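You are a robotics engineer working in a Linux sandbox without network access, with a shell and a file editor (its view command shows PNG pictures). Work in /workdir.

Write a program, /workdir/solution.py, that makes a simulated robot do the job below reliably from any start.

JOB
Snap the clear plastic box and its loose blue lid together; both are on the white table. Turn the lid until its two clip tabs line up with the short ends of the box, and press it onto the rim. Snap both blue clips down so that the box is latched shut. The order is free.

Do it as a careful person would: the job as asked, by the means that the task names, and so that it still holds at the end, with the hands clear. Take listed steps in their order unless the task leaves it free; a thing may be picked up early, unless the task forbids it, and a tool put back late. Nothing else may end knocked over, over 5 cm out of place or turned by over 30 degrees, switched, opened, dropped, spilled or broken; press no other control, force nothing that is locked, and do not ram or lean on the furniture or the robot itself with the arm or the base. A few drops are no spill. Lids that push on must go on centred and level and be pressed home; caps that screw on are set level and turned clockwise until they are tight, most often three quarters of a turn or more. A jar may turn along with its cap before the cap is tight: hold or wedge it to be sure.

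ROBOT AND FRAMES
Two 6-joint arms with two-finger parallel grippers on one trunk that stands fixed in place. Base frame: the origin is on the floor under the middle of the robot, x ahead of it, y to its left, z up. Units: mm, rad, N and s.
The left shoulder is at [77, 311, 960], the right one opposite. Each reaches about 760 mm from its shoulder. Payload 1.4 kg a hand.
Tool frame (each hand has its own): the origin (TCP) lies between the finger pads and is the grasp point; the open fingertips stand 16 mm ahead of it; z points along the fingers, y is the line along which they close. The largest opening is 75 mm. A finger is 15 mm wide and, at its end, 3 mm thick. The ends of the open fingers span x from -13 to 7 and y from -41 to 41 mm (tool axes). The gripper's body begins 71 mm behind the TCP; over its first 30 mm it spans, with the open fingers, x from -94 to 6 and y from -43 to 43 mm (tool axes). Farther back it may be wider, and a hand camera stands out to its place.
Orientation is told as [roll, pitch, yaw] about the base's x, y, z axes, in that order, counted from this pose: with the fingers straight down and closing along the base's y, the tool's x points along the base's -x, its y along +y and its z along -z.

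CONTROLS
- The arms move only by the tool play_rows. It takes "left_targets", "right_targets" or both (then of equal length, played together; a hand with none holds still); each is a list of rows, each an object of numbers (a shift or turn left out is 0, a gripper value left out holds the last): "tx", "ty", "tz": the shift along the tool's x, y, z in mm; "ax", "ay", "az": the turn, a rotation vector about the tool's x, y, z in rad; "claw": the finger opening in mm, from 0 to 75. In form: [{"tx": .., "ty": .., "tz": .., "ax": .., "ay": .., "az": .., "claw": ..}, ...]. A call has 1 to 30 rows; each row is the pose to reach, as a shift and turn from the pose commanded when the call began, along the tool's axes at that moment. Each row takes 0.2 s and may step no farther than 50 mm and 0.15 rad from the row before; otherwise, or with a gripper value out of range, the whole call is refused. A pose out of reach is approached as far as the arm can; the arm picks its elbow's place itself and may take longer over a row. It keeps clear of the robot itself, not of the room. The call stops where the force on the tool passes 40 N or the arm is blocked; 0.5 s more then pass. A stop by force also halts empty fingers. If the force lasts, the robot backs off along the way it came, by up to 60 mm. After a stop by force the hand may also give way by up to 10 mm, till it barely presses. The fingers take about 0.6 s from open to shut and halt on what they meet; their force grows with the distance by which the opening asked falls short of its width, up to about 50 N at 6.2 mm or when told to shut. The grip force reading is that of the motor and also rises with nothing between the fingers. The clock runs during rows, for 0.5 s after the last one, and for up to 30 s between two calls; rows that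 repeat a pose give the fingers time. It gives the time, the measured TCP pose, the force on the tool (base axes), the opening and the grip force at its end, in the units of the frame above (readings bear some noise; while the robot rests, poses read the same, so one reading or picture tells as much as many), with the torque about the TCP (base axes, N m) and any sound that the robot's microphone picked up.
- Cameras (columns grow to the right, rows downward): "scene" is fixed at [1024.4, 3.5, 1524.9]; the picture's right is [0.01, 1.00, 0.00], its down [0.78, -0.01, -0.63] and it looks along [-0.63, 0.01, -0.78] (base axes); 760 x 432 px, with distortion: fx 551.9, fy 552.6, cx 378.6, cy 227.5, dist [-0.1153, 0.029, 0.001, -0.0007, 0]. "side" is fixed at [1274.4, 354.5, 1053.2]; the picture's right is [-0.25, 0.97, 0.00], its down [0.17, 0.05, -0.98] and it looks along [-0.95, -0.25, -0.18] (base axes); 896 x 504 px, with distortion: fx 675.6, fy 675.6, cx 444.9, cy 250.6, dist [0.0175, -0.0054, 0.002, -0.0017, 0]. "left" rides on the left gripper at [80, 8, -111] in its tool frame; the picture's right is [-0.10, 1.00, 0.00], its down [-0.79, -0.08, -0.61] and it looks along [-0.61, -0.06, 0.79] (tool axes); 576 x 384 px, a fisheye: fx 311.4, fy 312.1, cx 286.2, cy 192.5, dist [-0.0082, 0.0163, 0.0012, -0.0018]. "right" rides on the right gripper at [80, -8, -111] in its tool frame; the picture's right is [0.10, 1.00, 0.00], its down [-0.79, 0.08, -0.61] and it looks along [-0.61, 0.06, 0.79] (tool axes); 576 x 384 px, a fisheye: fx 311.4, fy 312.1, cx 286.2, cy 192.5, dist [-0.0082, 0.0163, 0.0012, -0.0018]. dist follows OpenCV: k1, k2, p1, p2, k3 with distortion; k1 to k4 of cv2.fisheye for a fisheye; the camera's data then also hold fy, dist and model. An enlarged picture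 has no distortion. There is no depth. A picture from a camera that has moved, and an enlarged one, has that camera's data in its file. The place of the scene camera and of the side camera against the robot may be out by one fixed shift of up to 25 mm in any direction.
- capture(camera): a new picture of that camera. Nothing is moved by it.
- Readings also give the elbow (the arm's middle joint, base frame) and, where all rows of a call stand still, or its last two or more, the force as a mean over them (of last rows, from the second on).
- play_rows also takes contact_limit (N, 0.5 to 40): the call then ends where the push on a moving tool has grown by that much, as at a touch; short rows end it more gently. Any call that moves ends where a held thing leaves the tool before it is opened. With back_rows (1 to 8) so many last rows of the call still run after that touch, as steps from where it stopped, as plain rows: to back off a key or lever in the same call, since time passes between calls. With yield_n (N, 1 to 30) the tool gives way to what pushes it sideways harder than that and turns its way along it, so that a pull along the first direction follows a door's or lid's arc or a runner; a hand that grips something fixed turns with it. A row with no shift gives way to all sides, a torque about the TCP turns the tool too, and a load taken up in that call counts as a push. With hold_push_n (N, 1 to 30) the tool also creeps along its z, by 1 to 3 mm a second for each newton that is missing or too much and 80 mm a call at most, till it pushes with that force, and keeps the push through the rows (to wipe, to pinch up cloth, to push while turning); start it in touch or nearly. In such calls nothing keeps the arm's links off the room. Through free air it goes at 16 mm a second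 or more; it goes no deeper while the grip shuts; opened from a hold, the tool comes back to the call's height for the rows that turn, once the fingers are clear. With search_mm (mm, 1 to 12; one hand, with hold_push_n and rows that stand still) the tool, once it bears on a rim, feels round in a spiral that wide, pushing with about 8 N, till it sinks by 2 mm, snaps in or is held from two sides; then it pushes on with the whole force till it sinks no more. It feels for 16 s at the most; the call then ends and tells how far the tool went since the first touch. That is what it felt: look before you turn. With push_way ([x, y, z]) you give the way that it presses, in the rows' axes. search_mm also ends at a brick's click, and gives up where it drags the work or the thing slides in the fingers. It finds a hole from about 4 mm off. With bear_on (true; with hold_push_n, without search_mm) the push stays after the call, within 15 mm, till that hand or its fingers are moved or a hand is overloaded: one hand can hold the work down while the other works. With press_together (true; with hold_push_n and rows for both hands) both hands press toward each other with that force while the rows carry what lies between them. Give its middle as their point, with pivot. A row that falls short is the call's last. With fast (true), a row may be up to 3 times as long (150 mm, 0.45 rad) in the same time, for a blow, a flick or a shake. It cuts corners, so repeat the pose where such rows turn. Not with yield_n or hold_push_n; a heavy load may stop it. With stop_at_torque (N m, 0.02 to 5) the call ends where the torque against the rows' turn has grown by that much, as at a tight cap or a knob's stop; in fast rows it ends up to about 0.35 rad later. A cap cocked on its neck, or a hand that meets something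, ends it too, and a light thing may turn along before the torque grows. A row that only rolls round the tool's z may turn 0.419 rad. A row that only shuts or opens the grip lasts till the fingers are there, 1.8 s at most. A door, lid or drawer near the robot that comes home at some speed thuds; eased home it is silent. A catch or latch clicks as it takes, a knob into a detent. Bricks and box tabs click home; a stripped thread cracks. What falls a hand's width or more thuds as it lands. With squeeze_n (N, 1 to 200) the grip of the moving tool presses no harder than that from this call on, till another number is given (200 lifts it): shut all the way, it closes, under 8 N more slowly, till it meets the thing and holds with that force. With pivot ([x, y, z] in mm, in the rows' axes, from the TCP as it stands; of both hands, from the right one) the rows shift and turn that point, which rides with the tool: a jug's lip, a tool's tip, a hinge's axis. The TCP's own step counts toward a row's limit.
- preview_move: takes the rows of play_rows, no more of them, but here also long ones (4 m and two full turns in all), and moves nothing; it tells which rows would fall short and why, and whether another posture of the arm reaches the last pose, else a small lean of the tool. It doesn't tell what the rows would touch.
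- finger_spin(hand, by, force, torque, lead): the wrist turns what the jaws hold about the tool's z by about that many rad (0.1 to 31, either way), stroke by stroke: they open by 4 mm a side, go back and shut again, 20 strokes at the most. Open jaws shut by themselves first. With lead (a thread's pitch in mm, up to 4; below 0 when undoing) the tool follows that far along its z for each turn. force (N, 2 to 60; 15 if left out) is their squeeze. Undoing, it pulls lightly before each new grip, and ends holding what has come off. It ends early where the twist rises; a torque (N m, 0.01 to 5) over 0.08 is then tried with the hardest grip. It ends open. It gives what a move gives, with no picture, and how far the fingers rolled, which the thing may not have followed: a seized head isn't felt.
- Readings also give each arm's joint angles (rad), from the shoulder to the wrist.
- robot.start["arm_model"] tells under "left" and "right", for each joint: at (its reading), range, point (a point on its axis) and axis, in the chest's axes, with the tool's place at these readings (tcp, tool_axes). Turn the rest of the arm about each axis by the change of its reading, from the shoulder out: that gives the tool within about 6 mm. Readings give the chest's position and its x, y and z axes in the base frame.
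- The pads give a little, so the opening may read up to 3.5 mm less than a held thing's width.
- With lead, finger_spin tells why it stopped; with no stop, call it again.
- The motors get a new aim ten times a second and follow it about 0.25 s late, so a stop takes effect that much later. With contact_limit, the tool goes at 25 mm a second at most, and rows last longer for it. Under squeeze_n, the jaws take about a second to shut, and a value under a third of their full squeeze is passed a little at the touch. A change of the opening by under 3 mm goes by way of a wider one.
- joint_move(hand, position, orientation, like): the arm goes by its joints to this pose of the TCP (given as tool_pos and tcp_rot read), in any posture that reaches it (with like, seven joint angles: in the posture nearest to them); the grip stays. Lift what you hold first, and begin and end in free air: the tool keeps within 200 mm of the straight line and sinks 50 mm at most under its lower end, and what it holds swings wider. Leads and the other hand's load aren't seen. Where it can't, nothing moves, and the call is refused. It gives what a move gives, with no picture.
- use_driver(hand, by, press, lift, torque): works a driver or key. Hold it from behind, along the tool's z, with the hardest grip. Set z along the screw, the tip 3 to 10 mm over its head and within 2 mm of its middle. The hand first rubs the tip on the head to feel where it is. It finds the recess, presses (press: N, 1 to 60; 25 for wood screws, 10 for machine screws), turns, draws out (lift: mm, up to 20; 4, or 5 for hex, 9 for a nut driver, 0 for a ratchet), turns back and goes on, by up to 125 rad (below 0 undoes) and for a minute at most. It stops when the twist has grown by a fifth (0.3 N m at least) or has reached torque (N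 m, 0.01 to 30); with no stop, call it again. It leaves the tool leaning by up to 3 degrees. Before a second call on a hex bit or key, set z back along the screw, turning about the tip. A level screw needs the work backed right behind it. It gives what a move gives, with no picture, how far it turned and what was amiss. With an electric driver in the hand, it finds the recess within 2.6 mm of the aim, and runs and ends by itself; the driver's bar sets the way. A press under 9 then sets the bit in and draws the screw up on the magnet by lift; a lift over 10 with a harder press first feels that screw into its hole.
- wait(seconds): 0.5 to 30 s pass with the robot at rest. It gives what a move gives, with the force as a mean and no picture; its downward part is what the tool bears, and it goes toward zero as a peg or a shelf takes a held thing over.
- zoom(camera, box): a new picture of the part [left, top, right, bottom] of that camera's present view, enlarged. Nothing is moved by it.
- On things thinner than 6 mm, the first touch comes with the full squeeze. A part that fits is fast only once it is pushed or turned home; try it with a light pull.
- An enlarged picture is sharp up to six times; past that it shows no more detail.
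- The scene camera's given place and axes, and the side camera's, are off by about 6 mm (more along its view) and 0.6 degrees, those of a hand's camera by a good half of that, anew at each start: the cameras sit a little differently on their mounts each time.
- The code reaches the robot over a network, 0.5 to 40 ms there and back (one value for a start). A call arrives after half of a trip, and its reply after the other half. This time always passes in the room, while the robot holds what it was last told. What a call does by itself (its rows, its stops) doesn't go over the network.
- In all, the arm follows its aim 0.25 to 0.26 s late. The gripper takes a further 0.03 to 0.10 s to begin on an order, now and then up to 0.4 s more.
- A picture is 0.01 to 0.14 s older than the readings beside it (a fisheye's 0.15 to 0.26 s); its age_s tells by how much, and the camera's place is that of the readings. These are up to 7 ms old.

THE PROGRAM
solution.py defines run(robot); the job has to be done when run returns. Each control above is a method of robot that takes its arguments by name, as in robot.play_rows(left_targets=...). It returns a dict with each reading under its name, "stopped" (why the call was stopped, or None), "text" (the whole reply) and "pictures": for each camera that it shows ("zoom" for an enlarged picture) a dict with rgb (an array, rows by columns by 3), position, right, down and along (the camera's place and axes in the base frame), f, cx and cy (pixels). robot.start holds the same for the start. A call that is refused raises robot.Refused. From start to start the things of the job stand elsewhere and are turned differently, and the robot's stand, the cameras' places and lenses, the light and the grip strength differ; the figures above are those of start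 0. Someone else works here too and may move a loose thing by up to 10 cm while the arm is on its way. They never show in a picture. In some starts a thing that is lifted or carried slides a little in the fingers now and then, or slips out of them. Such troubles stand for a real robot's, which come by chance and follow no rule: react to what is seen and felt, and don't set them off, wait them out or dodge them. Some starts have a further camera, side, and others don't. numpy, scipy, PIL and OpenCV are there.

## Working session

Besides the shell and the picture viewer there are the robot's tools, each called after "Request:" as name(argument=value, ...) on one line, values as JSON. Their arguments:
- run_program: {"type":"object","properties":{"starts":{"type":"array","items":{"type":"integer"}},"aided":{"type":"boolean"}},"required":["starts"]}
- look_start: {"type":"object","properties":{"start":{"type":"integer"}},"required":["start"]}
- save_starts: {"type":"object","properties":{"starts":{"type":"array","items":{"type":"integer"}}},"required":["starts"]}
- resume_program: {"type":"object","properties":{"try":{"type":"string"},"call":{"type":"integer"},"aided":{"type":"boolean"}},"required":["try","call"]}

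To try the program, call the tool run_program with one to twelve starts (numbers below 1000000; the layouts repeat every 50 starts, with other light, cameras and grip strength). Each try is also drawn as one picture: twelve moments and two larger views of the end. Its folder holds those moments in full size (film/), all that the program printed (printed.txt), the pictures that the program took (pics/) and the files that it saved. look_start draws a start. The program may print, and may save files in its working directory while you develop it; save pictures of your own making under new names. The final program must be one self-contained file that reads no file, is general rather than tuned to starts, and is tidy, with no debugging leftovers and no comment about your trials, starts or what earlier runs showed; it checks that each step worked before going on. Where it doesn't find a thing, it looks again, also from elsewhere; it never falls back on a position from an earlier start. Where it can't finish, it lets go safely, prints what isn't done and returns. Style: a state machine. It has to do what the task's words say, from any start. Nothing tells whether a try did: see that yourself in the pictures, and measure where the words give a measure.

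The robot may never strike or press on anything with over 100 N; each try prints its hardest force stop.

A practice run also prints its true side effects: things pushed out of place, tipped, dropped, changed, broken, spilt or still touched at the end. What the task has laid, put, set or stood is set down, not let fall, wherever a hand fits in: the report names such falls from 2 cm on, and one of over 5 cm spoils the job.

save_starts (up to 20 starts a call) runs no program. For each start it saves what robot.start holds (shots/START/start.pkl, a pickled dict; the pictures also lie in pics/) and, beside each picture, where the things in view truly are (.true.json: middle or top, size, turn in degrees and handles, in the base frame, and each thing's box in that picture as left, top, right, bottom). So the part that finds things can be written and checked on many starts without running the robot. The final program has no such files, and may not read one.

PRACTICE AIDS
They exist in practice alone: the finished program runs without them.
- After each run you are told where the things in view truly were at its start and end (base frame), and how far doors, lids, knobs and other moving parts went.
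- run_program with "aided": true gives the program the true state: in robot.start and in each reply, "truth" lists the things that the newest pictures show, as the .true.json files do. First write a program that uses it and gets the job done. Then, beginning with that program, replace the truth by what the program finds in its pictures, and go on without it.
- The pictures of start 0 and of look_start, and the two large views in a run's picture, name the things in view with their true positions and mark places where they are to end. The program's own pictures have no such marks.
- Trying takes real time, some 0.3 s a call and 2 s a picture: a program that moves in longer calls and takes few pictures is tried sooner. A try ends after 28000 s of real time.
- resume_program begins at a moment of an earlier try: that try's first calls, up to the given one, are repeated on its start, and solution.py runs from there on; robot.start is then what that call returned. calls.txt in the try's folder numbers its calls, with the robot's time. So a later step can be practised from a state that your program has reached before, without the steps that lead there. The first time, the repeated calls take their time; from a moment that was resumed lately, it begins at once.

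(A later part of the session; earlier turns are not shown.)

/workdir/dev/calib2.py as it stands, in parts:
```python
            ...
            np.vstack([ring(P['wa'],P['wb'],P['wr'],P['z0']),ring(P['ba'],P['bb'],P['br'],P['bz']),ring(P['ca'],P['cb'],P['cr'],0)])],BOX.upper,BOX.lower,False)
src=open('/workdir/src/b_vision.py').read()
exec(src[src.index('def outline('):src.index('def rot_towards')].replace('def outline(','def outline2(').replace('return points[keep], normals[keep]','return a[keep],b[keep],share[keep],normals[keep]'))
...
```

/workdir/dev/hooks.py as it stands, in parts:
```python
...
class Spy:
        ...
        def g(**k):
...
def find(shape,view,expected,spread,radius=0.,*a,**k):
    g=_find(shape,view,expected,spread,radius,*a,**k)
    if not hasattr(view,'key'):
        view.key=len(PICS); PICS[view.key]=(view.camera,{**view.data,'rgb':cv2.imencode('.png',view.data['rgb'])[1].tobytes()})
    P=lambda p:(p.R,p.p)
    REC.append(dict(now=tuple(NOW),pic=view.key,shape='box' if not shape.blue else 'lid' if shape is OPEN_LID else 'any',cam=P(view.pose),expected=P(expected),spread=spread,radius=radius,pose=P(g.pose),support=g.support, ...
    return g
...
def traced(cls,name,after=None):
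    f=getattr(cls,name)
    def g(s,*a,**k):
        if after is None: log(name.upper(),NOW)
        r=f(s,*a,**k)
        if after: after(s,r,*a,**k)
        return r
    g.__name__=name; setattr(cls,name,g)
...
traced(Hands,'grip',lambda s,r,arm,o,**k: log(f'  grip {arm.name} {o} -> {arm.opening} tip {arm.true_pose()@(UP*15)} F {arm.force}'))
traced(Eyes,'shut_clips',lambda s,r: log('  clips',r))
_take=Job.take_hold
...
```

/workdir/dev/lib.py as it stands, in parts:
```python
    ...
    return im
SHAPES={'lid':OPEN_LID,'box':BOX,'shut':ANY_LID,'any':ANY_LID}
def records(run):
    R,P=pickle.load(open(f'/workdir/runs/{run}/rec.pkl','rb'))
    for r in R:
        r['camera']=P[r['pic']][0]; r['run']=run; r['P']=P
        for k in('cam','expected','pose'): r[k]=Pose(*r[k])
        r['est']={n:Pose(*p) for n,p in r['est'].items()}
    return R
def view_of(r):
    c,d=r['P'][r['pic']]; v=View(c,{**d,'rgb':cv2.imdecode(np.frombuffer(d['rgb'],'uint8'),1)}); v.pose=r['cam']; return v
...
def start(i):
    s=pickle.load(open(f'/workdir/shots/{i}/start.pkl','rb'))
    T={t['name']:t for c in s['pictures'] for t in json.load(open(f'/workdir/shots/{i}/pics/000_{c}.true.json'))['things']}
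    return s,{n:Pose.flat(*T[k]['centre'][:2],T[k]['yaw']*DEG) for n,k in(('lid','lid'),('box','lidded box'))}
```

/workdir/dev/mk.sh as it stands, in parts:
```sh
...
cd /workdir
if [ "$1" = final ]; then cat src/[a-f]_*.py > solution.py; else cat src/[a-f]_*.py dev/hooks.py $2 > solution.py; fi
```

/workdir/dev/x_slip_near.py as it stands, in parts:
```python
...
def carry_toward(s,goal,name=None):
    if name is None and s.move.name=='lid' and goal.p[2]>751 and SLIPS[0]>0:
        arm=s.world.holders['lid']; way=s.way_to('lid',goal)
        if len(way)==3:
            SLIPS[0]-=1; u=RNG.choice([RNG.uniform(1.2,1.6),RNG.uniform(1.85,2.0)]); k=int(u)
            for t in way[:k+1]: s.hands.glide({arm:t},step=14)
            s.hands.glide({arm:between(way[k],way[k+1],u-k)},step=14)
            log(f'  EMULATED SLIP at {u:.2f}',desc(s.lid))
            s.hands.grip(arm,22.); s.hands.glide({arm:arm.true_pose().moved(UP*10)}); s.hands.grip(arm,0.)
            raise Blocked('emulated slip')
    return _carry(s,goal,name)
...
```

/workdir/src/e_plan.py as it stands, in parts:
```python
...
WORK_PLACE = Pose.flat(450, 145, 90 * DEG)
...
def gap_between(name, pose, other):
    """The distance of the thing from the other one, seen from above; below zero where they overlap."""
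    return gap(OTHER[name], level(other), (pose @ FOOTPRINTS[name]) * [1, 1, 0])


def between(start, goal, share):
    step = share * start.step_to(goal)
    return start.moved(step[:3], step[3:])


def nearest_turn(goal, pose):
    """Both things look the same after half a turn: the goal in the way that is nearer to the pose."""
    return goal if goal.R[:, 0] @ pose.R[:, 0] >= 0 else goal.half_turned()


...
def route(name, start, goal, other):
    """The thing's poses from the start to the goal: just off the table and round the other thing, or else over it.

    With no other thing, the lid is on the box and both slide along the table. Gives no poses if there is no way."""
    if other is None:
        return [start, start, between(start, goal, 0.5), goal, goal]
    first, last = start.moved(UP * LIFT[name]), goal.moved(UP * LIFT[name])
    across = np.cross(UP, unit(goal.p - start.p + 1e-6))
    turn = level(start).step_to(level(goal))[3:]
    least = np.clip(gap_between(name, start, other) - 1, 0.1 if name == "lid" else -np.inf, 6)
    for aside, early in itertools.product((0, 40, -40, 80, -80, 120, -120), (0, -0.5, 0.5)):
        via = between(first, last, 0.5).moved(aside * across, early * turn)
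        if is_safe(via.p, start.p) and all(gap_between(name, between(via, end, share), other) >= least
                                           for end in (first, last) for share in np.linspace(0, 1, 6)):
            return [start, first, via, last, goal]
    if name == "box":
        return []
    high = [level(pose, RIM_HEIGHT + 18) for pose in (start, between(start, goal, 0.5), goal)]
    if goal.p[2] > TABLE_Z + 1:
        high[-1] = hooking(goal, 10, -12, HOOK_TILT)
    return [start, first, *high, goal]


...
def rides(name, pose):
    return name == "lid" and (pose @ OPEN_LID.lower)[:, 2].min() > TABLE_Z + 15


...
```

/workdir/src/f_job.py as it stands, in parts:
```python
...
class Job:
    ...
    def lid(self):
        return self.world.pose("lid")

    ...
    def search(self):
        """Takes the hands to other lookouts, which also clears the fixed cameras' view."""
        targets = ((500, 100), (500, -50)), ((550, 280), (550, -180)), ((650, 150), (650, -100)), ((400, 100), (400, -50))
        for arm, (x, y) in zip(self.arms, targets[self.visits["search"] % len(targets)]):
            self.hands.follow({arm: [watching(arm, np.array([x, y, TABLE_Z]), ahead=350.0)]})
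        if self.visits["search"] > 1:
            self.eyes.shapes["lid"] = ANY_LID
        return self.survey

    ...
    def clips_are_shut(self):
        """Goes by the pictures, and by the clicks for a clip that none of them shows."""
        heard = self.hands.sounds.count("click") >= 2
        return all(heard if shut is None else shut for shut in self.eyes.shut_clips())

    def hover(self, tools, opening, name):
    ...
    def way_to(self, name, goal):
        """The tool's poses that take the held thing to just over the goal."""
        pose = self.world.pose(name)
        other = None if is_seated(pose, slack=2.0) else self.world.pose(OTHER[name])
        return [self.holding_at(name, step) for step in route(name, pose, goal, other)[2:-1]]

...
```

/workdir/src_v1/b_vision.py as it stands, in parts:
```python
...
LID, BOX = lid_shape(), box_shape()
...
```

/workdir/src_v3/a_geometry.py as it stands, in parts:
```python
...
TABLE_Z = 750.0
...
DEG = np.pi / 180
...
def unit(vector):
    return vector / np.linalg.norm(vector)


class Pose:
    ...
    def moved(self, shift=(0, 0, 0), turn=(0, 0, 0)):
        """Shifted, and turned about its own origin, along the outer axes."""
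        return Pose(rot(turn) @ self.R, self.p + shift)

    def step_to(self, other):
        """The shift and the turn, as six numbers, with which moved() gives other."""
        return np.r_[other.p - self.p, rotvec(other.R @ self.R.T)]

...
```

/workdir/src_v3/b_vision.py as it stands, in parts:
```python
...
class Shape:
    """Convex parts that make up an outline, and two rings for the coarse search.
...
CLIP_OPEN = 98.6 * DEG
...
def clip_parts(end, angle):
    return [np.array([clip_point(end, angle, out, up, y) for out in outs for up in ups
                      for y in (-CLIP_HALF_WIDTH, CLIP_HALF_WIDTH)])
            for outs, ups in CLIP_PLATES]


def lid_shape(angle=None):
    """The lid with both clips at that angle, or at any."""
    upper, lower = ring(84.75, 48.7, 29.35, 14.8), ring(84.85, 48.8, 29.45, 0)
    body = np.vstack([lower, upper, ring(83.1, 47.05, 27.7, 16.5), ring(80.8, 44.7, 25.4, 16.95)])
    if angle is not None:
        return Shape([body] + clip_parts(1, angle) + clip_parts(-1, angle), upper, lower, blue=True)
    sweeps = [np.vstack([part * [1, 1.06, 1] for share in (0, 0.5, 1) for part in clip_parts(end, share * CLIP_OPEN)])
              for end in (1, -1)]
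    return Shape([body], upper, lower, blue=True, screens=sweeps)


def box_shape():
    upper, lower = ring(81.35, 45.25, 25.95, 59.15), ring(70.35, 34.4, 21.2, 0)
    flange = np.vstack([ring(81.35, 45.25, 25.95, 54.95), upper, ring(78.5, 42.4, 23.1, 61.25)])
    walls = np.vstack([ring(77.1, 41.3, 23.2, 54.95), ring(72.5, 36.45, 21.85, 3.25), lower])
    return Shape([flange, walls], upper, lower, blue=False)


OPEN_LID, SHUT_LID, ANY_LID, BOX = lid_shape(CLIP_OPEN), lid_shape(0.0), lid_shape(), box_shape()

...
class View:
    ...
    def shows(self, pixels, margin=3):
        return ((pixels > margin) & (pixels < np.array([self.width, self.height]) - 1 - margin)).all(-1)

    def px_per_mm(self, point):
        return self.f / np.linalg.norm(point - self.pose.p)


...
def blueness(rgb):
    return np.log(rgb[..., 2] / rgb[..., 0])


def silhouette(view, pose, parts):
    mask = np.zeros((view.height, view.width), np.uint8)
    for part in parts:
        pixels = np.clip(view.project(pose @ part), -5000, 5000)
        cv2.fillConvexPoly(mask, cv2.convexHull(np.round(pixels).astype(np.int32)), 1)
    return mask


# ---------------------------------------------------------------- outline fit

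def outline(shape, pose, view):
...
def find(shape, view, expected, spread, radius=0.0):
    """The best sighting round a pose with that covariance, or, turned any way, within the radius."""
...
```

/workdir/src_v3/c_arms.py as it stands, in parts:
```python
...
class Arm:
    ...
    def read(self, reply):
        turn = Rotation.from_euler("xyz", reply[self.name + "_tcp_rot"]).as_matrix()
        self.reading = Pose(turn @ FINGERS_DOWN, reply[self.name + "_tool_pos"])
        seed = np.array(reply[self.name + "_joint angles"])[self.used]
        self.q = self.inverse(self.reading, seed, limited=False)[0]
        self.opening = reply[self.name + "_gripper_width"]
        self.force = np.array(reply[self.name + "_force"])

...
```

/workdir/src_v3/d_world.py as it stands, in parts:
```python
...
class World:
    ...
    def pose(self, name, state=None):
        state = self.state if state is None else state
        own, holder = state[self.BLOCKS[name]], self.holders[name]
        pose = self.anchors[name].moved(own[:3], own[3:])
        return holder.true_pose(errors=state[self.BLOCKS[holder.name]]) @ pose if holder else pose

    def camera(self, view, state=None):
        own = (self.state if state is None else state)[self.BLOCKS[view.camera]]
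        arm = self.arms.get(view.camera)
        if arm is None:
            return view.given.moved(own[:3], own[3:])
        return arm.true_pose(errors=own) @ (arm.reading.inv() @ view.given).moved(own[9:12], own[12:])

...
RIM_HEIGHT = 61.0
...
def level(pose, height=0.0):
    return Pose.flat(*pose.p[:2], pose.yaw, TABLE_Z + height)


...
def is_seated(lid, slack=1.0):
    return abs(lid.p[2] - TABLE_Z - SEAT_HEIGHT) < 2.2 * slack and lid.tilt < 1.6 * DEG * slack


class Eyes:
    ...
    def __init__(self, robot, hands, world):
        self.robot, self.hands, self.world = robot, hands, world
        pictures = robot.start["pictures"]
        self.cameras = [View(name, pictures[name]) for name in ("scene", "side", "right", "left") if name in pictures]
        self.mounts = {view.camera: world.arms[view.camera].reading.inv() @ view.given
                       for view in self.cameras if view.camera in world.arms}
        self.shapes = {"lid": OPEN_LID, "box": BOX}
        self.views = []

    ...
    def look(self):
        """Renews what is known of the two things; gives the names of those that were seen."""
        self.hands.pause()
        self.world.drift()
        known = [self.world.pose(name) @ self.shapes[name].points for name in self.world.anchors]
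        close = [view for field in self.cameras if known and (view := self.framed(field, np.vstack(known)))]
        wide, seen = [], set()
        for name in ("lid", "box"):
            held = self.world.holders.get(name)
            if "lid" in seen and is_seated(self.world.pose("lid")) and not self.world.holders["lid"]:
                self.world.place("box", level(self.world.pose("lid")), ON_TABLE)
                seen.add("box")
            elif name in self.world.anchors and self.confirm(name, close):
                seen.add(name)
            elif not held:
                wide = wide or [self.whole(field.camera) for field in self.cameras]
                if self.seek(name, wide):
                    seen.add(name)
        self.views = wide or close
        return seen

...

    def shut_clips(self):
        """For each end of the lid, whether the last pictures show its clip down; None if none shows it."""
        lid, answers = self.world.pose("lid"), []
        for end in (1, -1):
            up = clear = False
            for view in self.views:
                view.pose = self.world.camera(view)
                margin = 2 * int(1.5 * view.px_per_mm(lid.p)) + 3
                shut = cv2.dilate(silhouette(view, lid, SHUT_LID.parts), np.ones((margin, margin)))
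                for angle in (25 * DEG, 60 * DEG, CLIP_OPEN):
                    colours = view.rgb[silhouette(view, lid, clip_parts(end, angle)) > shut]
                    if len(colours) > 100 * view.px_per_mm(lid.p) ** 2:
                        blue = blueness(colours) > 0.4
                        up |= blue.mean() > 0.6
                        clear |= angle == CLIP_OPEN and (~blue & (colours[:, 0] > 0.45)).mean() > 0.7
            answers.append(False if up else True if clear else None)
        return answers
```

View /workdir/runs/037_start25/film.png

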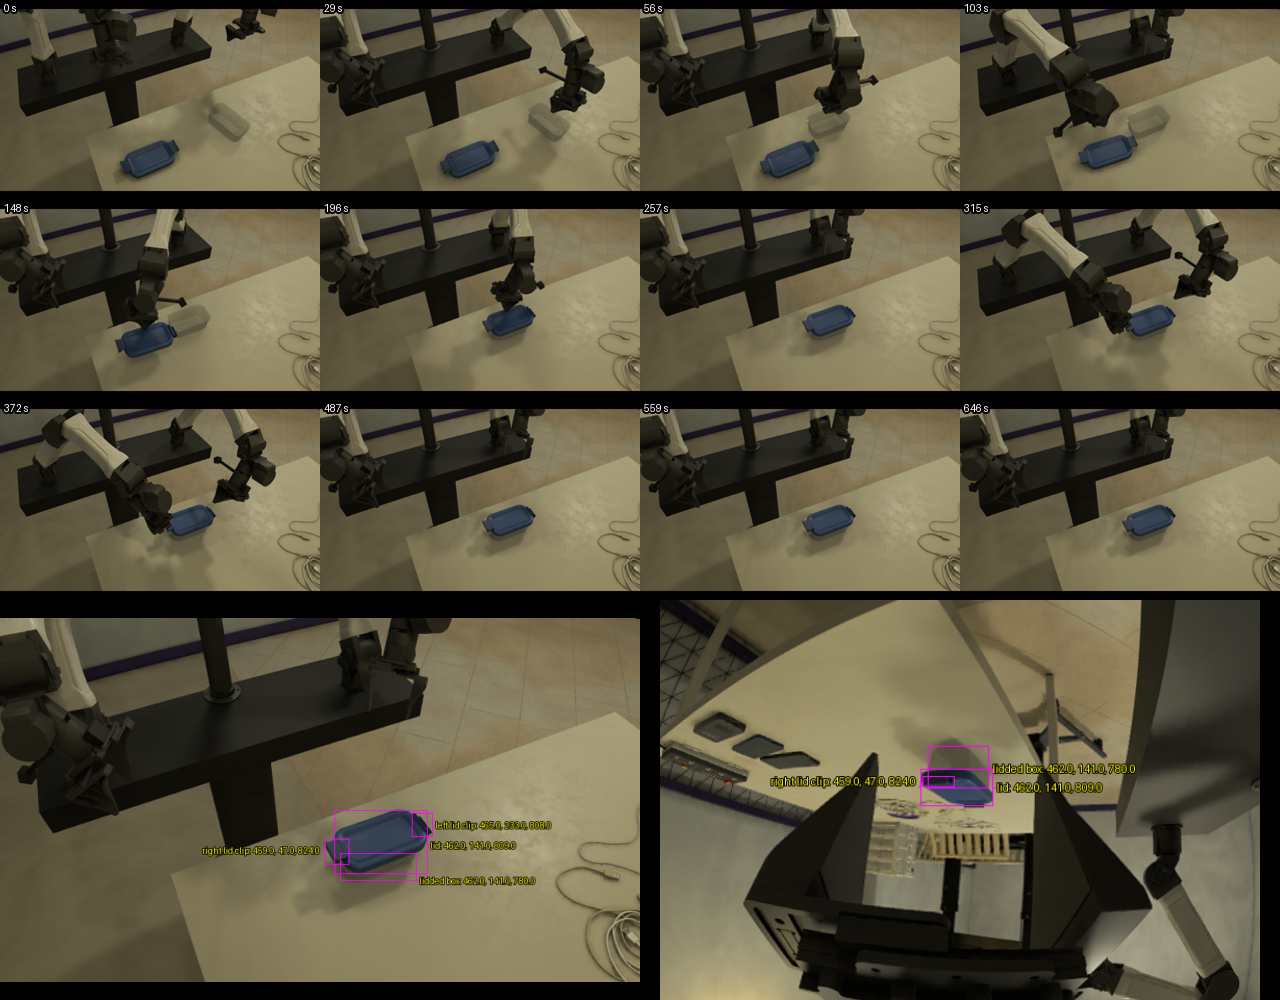

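```bash
cd /workdir && sed -n '/PICK_LID/,/SET_LID/p' runs/037_start25/log.txt | cut -c1-230 | head -60; grep -n "capture\|zoom" runs/037_start25/calls.txt | sed -n '20,60p' | cut -c1-60 | tr '\n' ';'; ls runs/037_start25/pics | head -100 | grep png | tr '\n' ' '
```

```text
PICK_LID [66.2, 43]
  move lid right -> [450.2 143.6 800.5] y-89.7 t0.0 tip [ -0.  -43.3  12.5] z [-0.   5.6 -8.3] tipping 0
  look [80.8, 50] ['box', 'lid'] 2.4s l:sc 0.95/0.97 [0] l:si 1.08/1.00 [0] l:ri 0.54/0.99 [2] l:le 0.76/0.87 [0] b:sc 1.04/0.99 [0] b:si 0.95/0.98 [0] b:ri 0.63/1.00 [2] b:le 0.85/1.00 [0]
     est lid [515.8 -45.1 749.8] y-89.8 t0.1 | box [449.9 143.9 750.1] y90.3 t0.1
     TRUE l 98.6 | lid [520.0, -50.0] y-90.0 t0 [750.0, 767.0] | lidded [455.0, 139.0] y-90.0 t0 [750.0, 811.0] | r 98.6
  grip right 0.0 -> 10.6 tip [476.8 -44.1 767.1] F [-1.2 -0.5  5.7]
  look [92.7, 62] ['box', 'lid'] 2.9s l:sc 0.82/0.95 [1] l:si 0.64/0.88 [0] l:ri 0.58/0.97 [4] l:le 0.44/0.92 [0] b:sc 1.02/0.98 [0] b:si 0.95/0.98 [0] b:ri 0.19/0.87 b:le 0.81/0.99 [0]
     est lid [517.5 -45.1 756.3] y-90.3 t0.8 | box [449.8 143.7 750.1] y90.3 t0.1
     TRUE l 98.3 | lid [522.0, -50.0] y-90.0 t1 [755.0, 774.0] | lidded [455.0, 139.0] y-90.0 t0 [750.0, 811.0] | r 98.3
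   TEXT [98.5, 64] ['stopped in row 4 (right hand): the held thing left the tool; the commanded pose is now the measured one']
RECOVER [98.5, 64]
SURVEY [110.0, 71]
  look [111.0, 76] ['box', 'lid'] 4.5s l:sc 0.88/0.86 [0] l:si 0.85/0.80 l+:si 0.85/0.80 [0] l:ri 0.78/0.84 [1] l:le 0.69/0.73 l+:le 0.70/0.74 b:sc 0.96/0.98 [0] b:si 0.92/0.98 [0] b:ri 0.97/0.99 [2] b:le 0.86/1.00 [1]
     est lid [486.5 -39.5 749.9] y-94.6 t0.0 | box [449.9 143.8 750.1] y90.2 t0.1
     TRUE l 92.2 | lid [491.0, -45.0] y-95.0 t0 [750.0, 767.0] | lidded [455.0, 139.0] y-90.0 t0 [750.0, 811.0] | r 91.9
PICK_LID [111.0, 76]
  move lid left -> [449.9 143.8 800.5] y-89.8 t0.0 tip [ -0.  -43.3  12.5] z [-0.4 -4.4 -9. ] tipping 0
  look [128.2, 84] ['box', 'lid'] 5.1s l:sc 0.83/0.84 l+:sc 0.89/0.89 [1] l:si 0.85/0.81 l+:si 0.85/0.81 [0] l:ri 0.75/0.89 [0] l:le 0.54/0.94 [2] b:sc 0.91/1.00 [0] b:si 0.92/0.98 [0] b:ri 0.67/0.99 [2] b:le 0.01/0.05 b+:le 0.03/
     est lid [486.6 -39.5 749.9] y-94.6 t0.1 | box [449.9 143.7 750.1] y90.3 t0.1
     TRUE l 92.2 | lid [491.0, -45.0] y-95.0 t0 [750.0, 767.0] | lidded [455.0, 139.0] y-90.0 t0 [750.0, 811.0] | r 91.9
  grip left 0.0 -> 10.9 tip [446.2 -38.  767.6] F [-1.6  0.8  5.9]
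  look [140.9, 94] ['box', 'lid'] 5.2s l:sc 0.74/0.81 l+:sc 0.74/0.81 [0] l:si 0.65/0.75 l+:si 0.65/0.75 l:ri 0.57/0.88 [0] l:le 0.47/0.95 [4] b:sc 0.86/1.00 [0] b:si 0.88/0.98 [0] b:ri 0.66/0.99 [2] b:le 0.12/1.00
     est lid [482.7 -38.4 752.3] y-94.7 t0.9 | box [449.8 143.8 750.1] y90.3 t0.1
     TRUE l 92.2 | lid [487.0, -44.0] y-95.0 t1 [750.0, 771.0] | lidded [455.0, 139.0] y-90.0 t0 [750.0, 811.0] | r 91.6
SET_LID [159.0, 97]
43:43 66.4 s zoom;47:47 80.8 s zoom;48:48 80.8 s zoom;49:49 80.9 s capture;50:50 81.0 s zoom;59:59 92.7 s zoom;60:60 92.8 s zoom;61:61 92.8 s capture;62:62 92.9 s zoom;73:73 111.0 s zoom;74:74 111.1 s zoom;75:75 111.2 s zoom;76:76 111.2 s zoom;81:81 128.3 s zoom;82:82 128.3 s zoom;83:83 128.4 s zoom;84:84 128.4 s capture;91:91 140.9 s zoom;92:92 141.0 s zoom;93:93 141.1 s zoom;94:94 141.1 s capture;100:100 160.8 s zoom;101:101 160.8 s zoom;102:102 160.9 s zoom;103:103 160.9 s capture;118:118 185.0 s zoom;119:119 185.0 s zoom;120:120 185.1 s zoom;121:121 185.1 s capture;128:128 206.4 s zoom;129:129 206.5 s zoom;130:130 206.6 s zoom;131:131 206.6 s zoom;132:132 212.6 s capture;133:133 212.7 s capture;134:134 212.8 s capture;135:135 212.8 s capture;140:140 234.0 s zoom;141:141 234.1 s zoom;142:142 234.1 s zoom;143:143 234.2 s capture;000_left.png 000_right.png 000_scene.png 000_side.png 002_scene.png 003_side.png 004_right.png 005_left.png 010_zoom.png 011_zoom.png 012_zoom.png 013_zoom.png 019_zoom.png 020_zoom.png 021_zoom.png 022_left.png 030_zoom.png 031_zoom.png 032_zoom.png 033_left.png 048_zoom.png 049_zoom.png 050_zoom.png 051_zoom.png 056_zoom.png 057_zoom.png 058_right.png 059_zoom.png 070_zoom.png 071_zoom.png 072_right.png 073_zoom.png 087_zoom.png 088_zoom.png 089_zoom.png 090_zoom.png 096_zoom.png 097_zoom.png 098_zoom.png 099_left.png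 107_zoom.png 108_zoom.png 109_zoom.png 110_left.png 118_zoom.png 119_zoom.png 120_zoom.png 121_left.png 138_zoom.png 139_zoom.png 
```

```bash
cd /workdir && cat > dev/t_any.py <<'E'
exec(open('/workdir/dev/lib.py').read())
rows=[]
for run in sys.argv[2:]:
    for r in records(run):
        if r['shape']!='lid': continue
        v=view_of(r); g=find(ANY_LID,v,r['expected'],r['spread'],r['radius'])
        d=r['pose'].step_to(nearest_turn(g.pose,r['pose']))
        c=np.sqrt(np.diag(g.covariance)) if g.covariance is not None else np.full(6,np.nan)
        rows.append((run,r['now'][1],r['camera'],r['radius'],r['support'],r['purity'],g.support,g.purity,*d,*c,r['est']['lid'].p[2]))
pickle.dump(rows,open(sys.argv[1],'wb'))
E
(python3 dev/t_any.py /tmp/r1.pkl 037_start{17,18,19,20,21,22} & python3 dev/t_any.py /tmp/r2.pkl 037_start{23,24,25,26,27,28}; wait)
cat > /tmp/ev.py <<'E'
import pickle,numpy as np
np.set_printoptions(precision=2,suppress=True,linewidth=170)
R=pickle.load(open('/tmp/r1.pkl','rb'))+pickle.load(open('/tmp/r2.pkl','rb'))
for cam in('scene','side','left','right'):
  for ok in (0,1):
    A=np.array([r[3:] for r in R if r[2]==cam and (r[0]=='037_start25')==ok])
    f=lambda s,p:(((s>.22)&(p>.75)).mean().round(2),((s>.36)&(p>.84)).mean().round(2))
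    both=(A[:,1]>.36)&(A[:,2]>.84)&(A[:,3]>.22)&(A[:,4]>.75)
    d=A[both,5:11]*[1,1,1,57,57,57]
    print(cam,ok,len(A),'open',f(A[:,1],A[:,2]),'any',f(A[:,3],A[:,4]),'sup',np.median(A[:,1]).round(2),np.median(A[:,3]).round(2),'rms',np.sqrt((d**2).mean(0)),'sig',np.nanmedian(A[both,11:17],0)*[1,1,1,57,57,57])
print([ (r[0][-2:],r[1],r[2],round(r[4],2),round(r[5],2),round(r[6],2),round(r[7],2)) for r in R if r[3]>0 and r[0]!='037_start25'])
E
python3 /tmp/ev.py
```

```text
scene 0 160 open (np.float64(0.93), np.float64(0.92)) any (np.float64(0.99), np.float64(0.98)) sup 0.97 0.63 rms [0.45 0.32 0.62 0.15 0.22 0.12] sig [1.12 0.66 1.73 0.43 0.42 0.33]
scene 1 78 open (np.float64(0.38), np.float64(0.12)) any (np.float64(0.85), np.float64(0.85)) sup 0.69 0.61 rms [0.38 0.11 0.7  0.27 0.15 0.14] sig [1.11 0.42 2.13 0.71 0.65 0.42]
side 0 180 open (np.float64(0.88), np.float64(0.7)) any (np.float64(0.92), np.float64(0.79)) sup 0.87 0.55 rms [2.23 2.33 1.17 0.21 0.16 0.39] sig [1.49 1.79 1.26 0.17 0.24 0.24]
side 1 79 open (np.float64(0.41), np.float64(0.09)) any (np.float64(0.85), np.float64(0.84)) sup 0.69 0.55 rms [0.65 1.04 0.59 0.17 0.06 0.17] sig [2.04 2.84 1.83 0.17 0.32 0.28]
left 0 172 open (np.float64(0.85), np.float64(0.75)) any (np.float64(0.89), np.float64(0.8)) sup 0.82 0.54 rms [1.16 1.57 0.87 0.17 0.53 0.26] sig [1.55 1.37 1.06 0.31 0.57 0.45]
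left 1 77 open (np.float64(0.14), np.float64(0.1)) any (np.float64(0.81), np.float64(0.79)) sup 0.73 0.59 rms [0.86 1.63 0.59 0.18 0.19 0.34] sig [2.29 3.87 1.57 0.46 0.55 0.62]
right 0 163 open (np.float64(0.99), np.float64(0.9)) any (np.float64(1.0), np.float64(0.99)) sup 0.94 0.56 rms [0.53 0.64 0.49 0.09 0.16 0.1 ] sig [0.82 1.63 0.57 0.18 0.35 0.23]
right 1 75 open (np.float64(0.37), np.float64(0.15)) any (np.float64(0.84), np.float64(0.84)) sup 0.75 0.57 rms [0.62 0.88 0.51 0.13 0.14 0.17] sig [1.33 1.87 1.13 0.23 0.37 0.37]
[('17', 5, 'scene', np.float64(1.06), np.float64(0.98), np.float64(0.67), np.float64(1.0)), ('18', 5, 'scene', np.float64(1.03), np.float64(1.0), np.float64(0.66), np.float64(1.0)), ('19', 5, 'scene', np.float64(1.03), np.float64(0.98), np.float64(0.63), np.float64(1.0)), ('20', 5, 'scene', np.float64(0.99), np.float64(1.0), np.float64(0.66), np.float64(1.0)), ('21', 5, 'scene', np.float64(1.07), np.float64(0.98), np.float64(0.66), np.float64(1.0)), ('22', 5, 'scene', np.float64(0.98), np.float64(0.93), np.float64(0.63), np.float64(1.0)), ('23', 5, 'scene', np.float64(0.92), np.float64(0.92), np.float64(0.64), np.float64(1.0)), ('24', 5, 'scene', np.float64(0.96), np.float64(0.96), np.float64(0.64), np.float64(1.0)), ('26', 5, 'scene', np.float64(1.1), np.float64(1.0), np.float64(0.71), np.float64(1.0)), ('27', 5, 'scene', np.float64(1.0), np.float64(0.98), np.float64(0.64), np.float64(1.0)), ('28', 5, 'scene', np.float64(0.98), np.float64(0.94), np.float64(0.62), np.float64(1.0))]
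```

```bash
cd /workdir && cat > dev/t_clip.py <<'E'
exec(open('/workdir/dev/lib.py').read())
ANG=np.array([0,8,16,28,45,70,98.6])*DEG
BODY=ANY_LID.parts[:1]
def scores(view,lid,end):
    blue=blueness(view.rgb)>0.4
    vote=blue*1.0-(~blue&(view.rgb[...,0]>0.45))
    vote[silhouette(view,lid,BODY)>0]=0
    return np.array([vote[silhouette(view,lid,clip_parts(end,a))>0].sum() for a in ANG])/view.px_per_mm(lid.p)**2
for run in sys.argv[1:]:
    R=[r for r in records(run) if r['shape']!='box' and is_seated(r['est']['lid']) and r['radius']==0]
    nows=sorted({r['now'] for r in R})
    for now in (nows[-1:] if 'start25' not in run else nows[-3:])+nows[1:2]:
        seen=set(); tot=np.zeros((2,len(ANG))); per=[]
        for r in R:
            if r['now']==now and r['camera'] not in seen:
                seen.add(r['camera']); v=view_of(r); lid=nearest_turn(find(ANY_LID,v,r['expected'],r['spread']).pose,WORK_PLACE)
                s=np.array([scores(v,lid,e) for e in(1,-1)]); tot+=s; per.append(r['camera'][:2]+'%.0f/%.0f'%tuple(ANG[s.argmax(1)]/DEG)); T=r['truth']
        print(run[-7:],[t['now'] for t in sorted([t for t in T.values() if 'now' in t],key=lambda t:-t['centre'][1])],*(tot-tot.max(1,keepdims=True)).round().astype(int),' '.join(per))
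E
python3 dev/t_clip.py 037_start{25,17,18,19,20,21,22,23,24,26,27,28}
```

```text
start25 [27.8, 91.1] [ -734  -413  -176     0  -802 -2120 -3358] [-1967 -1923 -2016 -2116 -2101  -854     0] sc28/99 si28/99 ri16/99 le28/99
start25 [27.8, 91.1] [ -762  -503  -276     0  -815 -2013 -3084] [-1885 -1811 -1775 -1773 -1749  -601     0] sc28/99 si28/99 ri16/70 le28/99
start25 [27.8, 91.1] [ -240  -124   -16     0  -549 -1650 -2607] [-1776 -1628 -1633 -1654 -1623  -565     0] sc28/99 si28/99 ri0/70 le28/99
start25 [27.8, 91.1] [ -698  -457  -242     0  -778 -1980 -3067] [-1856 -1799 -1742 -1749 -1720  -573     0] sc28/99 si28/99 ri16/70 le28/99
start17 [-0.0, -0.0] [    0  -342  -681 -1279 -1796 -2482 -2983] [    0  -205  -479  -901 -1400 -2202 -2762] sc0/0 si0/0 ri0/0 le0/0
start17 [94.8, 89.3] [-2770 -2752 -2642 -2318 -1846 -1078     0] [-2161 -2068 -1907 -1660 -1297  -385     0] sc99/99 si99/99 ri99/70 le99/99
start18 [-0.0, -0.0] [    0  -376  -793 -1327 -1850 -2164 -2488] [    0  -135  -350  -804 -1440 -2038 -2268] sc0/0 si0/0 ri0/0 le0/0
start18 [98.1, 98.1] [-2480 -2561 -2684 -2764 -2451 -1562     0] [-2514 -2518 -2490 -2375 -1980  -825     0] sc99/99 si99/99 ri99/99 le99/99
start19 [-0.0, -0.0] [    0  -342  -696 -1204 -1800 -2502 -3384] [    0  -189  -481  -968 -1478 -2187 -2386] sc0/0 si0/0 ri0/0 le0/0
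start19 [98.0, 97.9] [-2702 -2734 -2761 -2617 -2198 -1518     0] [-2277 -2249 -2096 -1839 -1634  -755     0] sc99/99 si99/99 ri99/70 le99/99
start20 [-0.0, -0.0] [    0  -354  -650 -1028 -1318 -1776 -2640] [    0  -100  -267  -602 -1169 -2099 -2574] sc0/0 si0/0 ri0/0 le0/0
start20 [98.0, 97.9] [-2473 -2565 -2598 -2613 -2410 -1678     0] [-2378 -2353 -2243 -2077 -1750  -717     0] sc99/99 si99/99 ri99/99 le99/99
start21 [-0.0, -0.0] [    0  -297  -619 -1067 -1508 -1958 -2400] [    0  -150  -420  -812 -1286 -1867 -2116] sc0/0 si0/8 ri0/0 le0/0
start21 [98.1, 98.2] [-2243 -2277 -2256 -2097 -1710 -1219     0] [-1981 -1945 -1837 -1647 -1327  -673     0] sc99/99 si0/99 ri99/99 le99/99
start22 [-0.0, -0.0] [    0  -288  -597  -990 -1474 -2330 -3149] [    0  -195  -446  -796 -1214 -1934 -2456] sc0/0 si0/0 ri0/0 le0/0
start22 [98.1, 98.1] [-3038 -3117 -3157 -3104 -2638 -1660     0] [-2190 -2205 -2166 -2157 -2144 -1076     0] sc99/99 si99/99 ri99/99 le99/99
start23 [-0.0, -0.0] [    0  -248  -514  -901 -1367 -2170 -2909] [    0  -184  -426  -736 -1100 -1807 -2488] sc0/0 si0/0 ri0/0 le0/0
start23 [98.1, 98.0] [-2772 -2813 -2820 -2713 -2411 -1358     0] [-2243 -2219 -2133 -2065 -1921 -1038     0] sc99/99 si99/99 ri99/99 le99/99
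start24 [-0.0, -0.0] [    0  -267  -490  -853 -1408 -2302 -3341] [    0  -158  -420  -829 -1196 -1779 -2041] sc0/0 si0/0 ri0/0 le0/0
start24 [97.8, 97.6] [-3018 -2984 -2985 -2856 -2429 -1444     0] [-1761 -1740 -1723 -1594 -1518  -580     0] sc99/99 si99/99 ri99/70 le99/99
start26 [-0.0, -0.0] [    0  -375  -755 -1166 -1563 -2066 -2901] [    0   -91  -313  -768 -1312 -2195 -2534] sc0/0 si0/0 ri0/0 le0/0
start26 [98.2, 98.2] [-1937 -1836 -1703 -1700 -1623 -1248     0] [-2257 -2197 -2097 -1847 -1474  -440     0] sc99/99 si28/70 ri99/99 le99/99
start27 [-0.0, -0.0] [    0  -320  -648 -1138 -1777 -2564 -3236] [    0  -166  -397  -685  -961 -1403 -1740] sc0/0 si0/0 ri0/0 le0/0
start27 [97.9, 98.2] [-2945 -3041 -3080 -2995 -2597 -1567     0] [-2251 -2280 -2252 -2157 -1822  -914     0] sc99/99 si99/99 ri99/70 le99/99
start28 [-0.0, -0.0] [    0  -205  -497  -965 -1545 -2163 -2801] [    0  -182  -437  -805 -1214 -1864 -2388] sc0/0 si0/0 ri0/0 le0/0
start28 [98.0, 98.1] [-2756 -2788 -2795 -2661 -2204 -1328     0] [-2336 -2238 -2100 -2024 -1888 -1030     0] sc99/99 si99/99 ri99/99 le99/99
```

```bash
cd /workdir && python3 - <<'E'
def sub(p,*pairs):
    s=open(p).read()
    for a,b in pairs:
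        assert a in s,(p,a); s=s.replace(a,b)
    open(p,'w').write(s)
sub('src/b_vision.py',
('''def lid_shape(angle=None):
    """The lid with both clips at that angle, or at any."""
''','''def lid_shape():
    """The lid's body, with screens over all that its clips can sweep."""
'''),
('''    if angle is not None:
        return Shape([body] + clip_parts(1, angle) + clip_parts(-1, angle), upper, lower, blue=True)
''',''),
('OPEN_LID, SHUT_LID, ANY_LID, BOX = lid_shape(CLIP_OPEN), lid_shape(0.0), lid_shape(), box_shape()','LID = lid_shape()\nSHAPES = {"lid": LID, "box": box_shape()}'),
('OPEN_LID','LID'),
('''# ---------------------------------------------------------------- outline fit
''','''def clip_votes(view, lid, end, angles):
    """For each angle, the area in mm^2 of blue that the clip would cover there, less that of white."""
    blue = blueness(view.rgb) > 0.4
    votes = 1.0 * blue - (~blue & (view.rgb[..., 0] > 0.45))
    votes[silhouette(view, lid, LID.parts[:LID.certain])] = 0
    covered = [votes[silhouette(view, lid, clip_parts(end, angle))].sum() for angle in angles]
    return np.array(covered) / view.px_per_mm(lid.p) ** 2


# ---------------------------------------------------------------- outline fit
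'''),
('''        cv2.fillConvexPoly(mask, cv2.convexHull(np.round(pixels).astype(np.int32)), 1)
    return mask
''','''        cv2.fillConvexPoly(mask, cv2.convexHull(np.round(pixels).astype(np.int32)), 1)
    return mask > 0
'''))
s=open('src/d_world.py').read()
i=s.index('    def shut_clips')
s=s[:i]+'''    def shows_clips_shut(self):
        """Whether both clips match the last pictures better when shut than at any other angle."""
        lid, angles = self.world.pose("lid"), np.linspace(0, CLIP_OPEN, 5)
        for view in self.views:
            view.pose = self.world.camera(view)
        votes = np.sum([[clip_votes(view, lid, end, angles) for end in (1, -1)] for view in self.views], axis=0)
        return (votes[:, 0] > votes[:, 1:].max(1) + 30).all()


'''
open('src/d_world.py','w').write(s)
sub('src/d_world.py',('''        self.shapes = {"lid": OPEN_LID, "box": BOX}
''',''),('self.shapes[','SHAPES['))
sub('src/e_plan.py',('OPEN_LID','LID'),
('''    high = [level(pose, RIM_HEIGHT + 18) for pose in (start, between(start, goal, 0.5), goal)]
''','''    # A lid that rises right beside the box would have a clip folded down by the box's flange.
    lacking = max(0.0, 16 - gap_between(name, start, other)) if start.p[2] < TABLE_Z + 20 else 0.0
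    clear = first.moved(lacking * unit((start.p - other.p) * [1, 1, 0] + 1e-6))
    high = [level(pose, RIM_HEIGHT + 18) for pose in (clear, between(start, goal, 0.5), goal)]
'''),
('return [start, first, *high, goal]','return [start, first, clear, *high, goal]'))
sub('src/f_job.py',
('''        if self.visits["search"] > 1:
            self.eyes.shapes["lid"] = ANY_LID
''',''),
('''            self.eyes.shapes["lid"] = ANY_LID
''',''),
('''        """Goes by the pictures, and by the clicks for a clip that none of them shows."""
        heard = self.hands.sounds.count("click") >= 2
        return all(heard if shut is None else shut for shut in self.eyes.shut_clips())
''','''        """Both must be seen shut, and have been heard to click or else have been pushed a second time."""
        is_sure = self.hands.sounds.count("click") >= 2 or self.visits["snap_clips"] > 1
        return is_sure and self.eyes.shows_clips_shut()
'''))
sub('dev/hooks.py',("'lid' if shape is OPEN_LID else 'any'","'any'"),("traced(Eyes,'shut_clips'","traced(Eyes,'shows_clips_shut'"))
sub('dev/lib.py',("SHAPES={'lid':OPEN_LID,'box':BOX,'shut':ANY_LID,'any':ANY_LID}","ANY_LID=LID; BOX=SHAPES['box']; SHAPES.update(shut=LID,any=LID)"))
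sub('dev/x_slip_near.py',("way=s.way_to('lid',goal)","way=s.way_to('lid',goal)[1:]"))
E
cat dev/x_slip.py dev/t_slant.py; tail -5 src/c_arms.py | cat -A | tail -4; tail -4 src/b_vision.py | cat -A
```

```text
# ---- dev: emulated slips during the carry over the box
RNG=np.random.default_rng(); SLIPS=[3]
_carry=Job.carry_toward
def carry_toward(s,goal,name=None):
    if name is None and s.move.name=='lid' and goal.p[2]>751 and SLIPS[0]>0:
        arm=s.world.holders['lid']; way=s.way_to('lid',goal)
        if len(way)==3:
            SLIPS[0]-=1; u=RNG.uniform(0.5,2.0); k=int(u)
            for t in way[:k+1]: s.hands.glide({arm:t},step=14)
            s.hands.glide({arm:between(way[k],way[k+1],u-k)},step=14)
            log(f'  EMULATED SLIP at {u:.2f}',desc(s.lid))
            s.hands.grip(arm,22.); s.hands.glide({arm:arm.true_pose().moved(UP*10)}); s.hands.grip(arm,0.)
            raise Blocked('emulated slip')
    return _carry(s,goal,name)
Job.carry_toward=carry_toward
exec(open('/workdir/dev/lib.py').read())
ims=[];lab=[]
for run in sys.argv[1:]:
    A=[r for r in records(run) if r['radius']>0 and r['shape']!='box']; done=set()
    for now in sorted({r['now'] for r in A}):
        R=[r for r in A if r['now']==now]; t=R[0]['truth'].get('lid')
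        if len(R)<3 or (t and (tuple(t['centre']) in done or t['tilt']<2)) or (not t and None in done): continue
        done.add(tuple(t['centre']) if t else None)
        for drop in (None,'side'):
            V=[view_of(r) for r in R if r['camera']!=drop]; t0=time.time()
            p=cover_blue(V,TABLE_MIDDLE.p+35*UP,np.array([230,300,40])); m=0
            print(run,now[1],drop,f'{time.time()-t0:.1f}s miss {m:.2f}',p@(UP*8),f'y{p.yaw/DEG%180:.0f} t{p.tilt/DEG:.0f}','TRUE',t and (t['centre'],t['yaw']%180,t['tilt']))
    def grip(self, arm, opening, **options):$
        self.play({arm: [arm.command] * 2}, opening, **options)$
$
$
        misses += 0.1 * np.maximum(TABLE_Z - placed[..., 2].min(1), 0) + 10 * (axes[:, 2, 2] < 0)$
        parents = np.repeat(np.argsort(misses)[:count // 8], 8)$
        places, turns = places[parents], turns[parents]$
    return Pose(turns[0].as_matrix(), places[0])$
```

```bash
cd /workdir && sed -i "s/way=s.way_to('lid',goal)$/way=s.way_to('lid',goal)[1:]/" dev/x_slip.py && printf '\n\n' >> src/b_vision.py && dev/mk.sh dev && python3 -c "exec(open('solution.py').read())" && python3 dev/mc.py 3 6 | cut -c1-150
```

```text
ok   3s [box pushed (545,237,143)] box/l>(450,145,-90) lid/r>(450,145,-90)   
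ok   4s lid/r>(500,-70,-90) [box pushed (498,276,19)] box/l>(450,145,90) lid/r>(450,145,-90)   
ok   4s [lid pushed (536,-73,-90)] box/l>(450,145,90) lid/r>(450,145,-90)   
ok   3s [box pushed (417,313,159)] box/l>(450,145,-90) lid/r>(450,145,-90)   
ok   6s box/l>(450,145,-90) [lid pushed (596,-11,-70)] lid/r tip14>(500,-70,-90) lid/r>(450,145,-90)   
ok   4s box/l>(450,145,-90) [box pushed (377,94,-90)] box/l>(450,145,-90) lid/r>(450,145,-90)   
0 of 6
```

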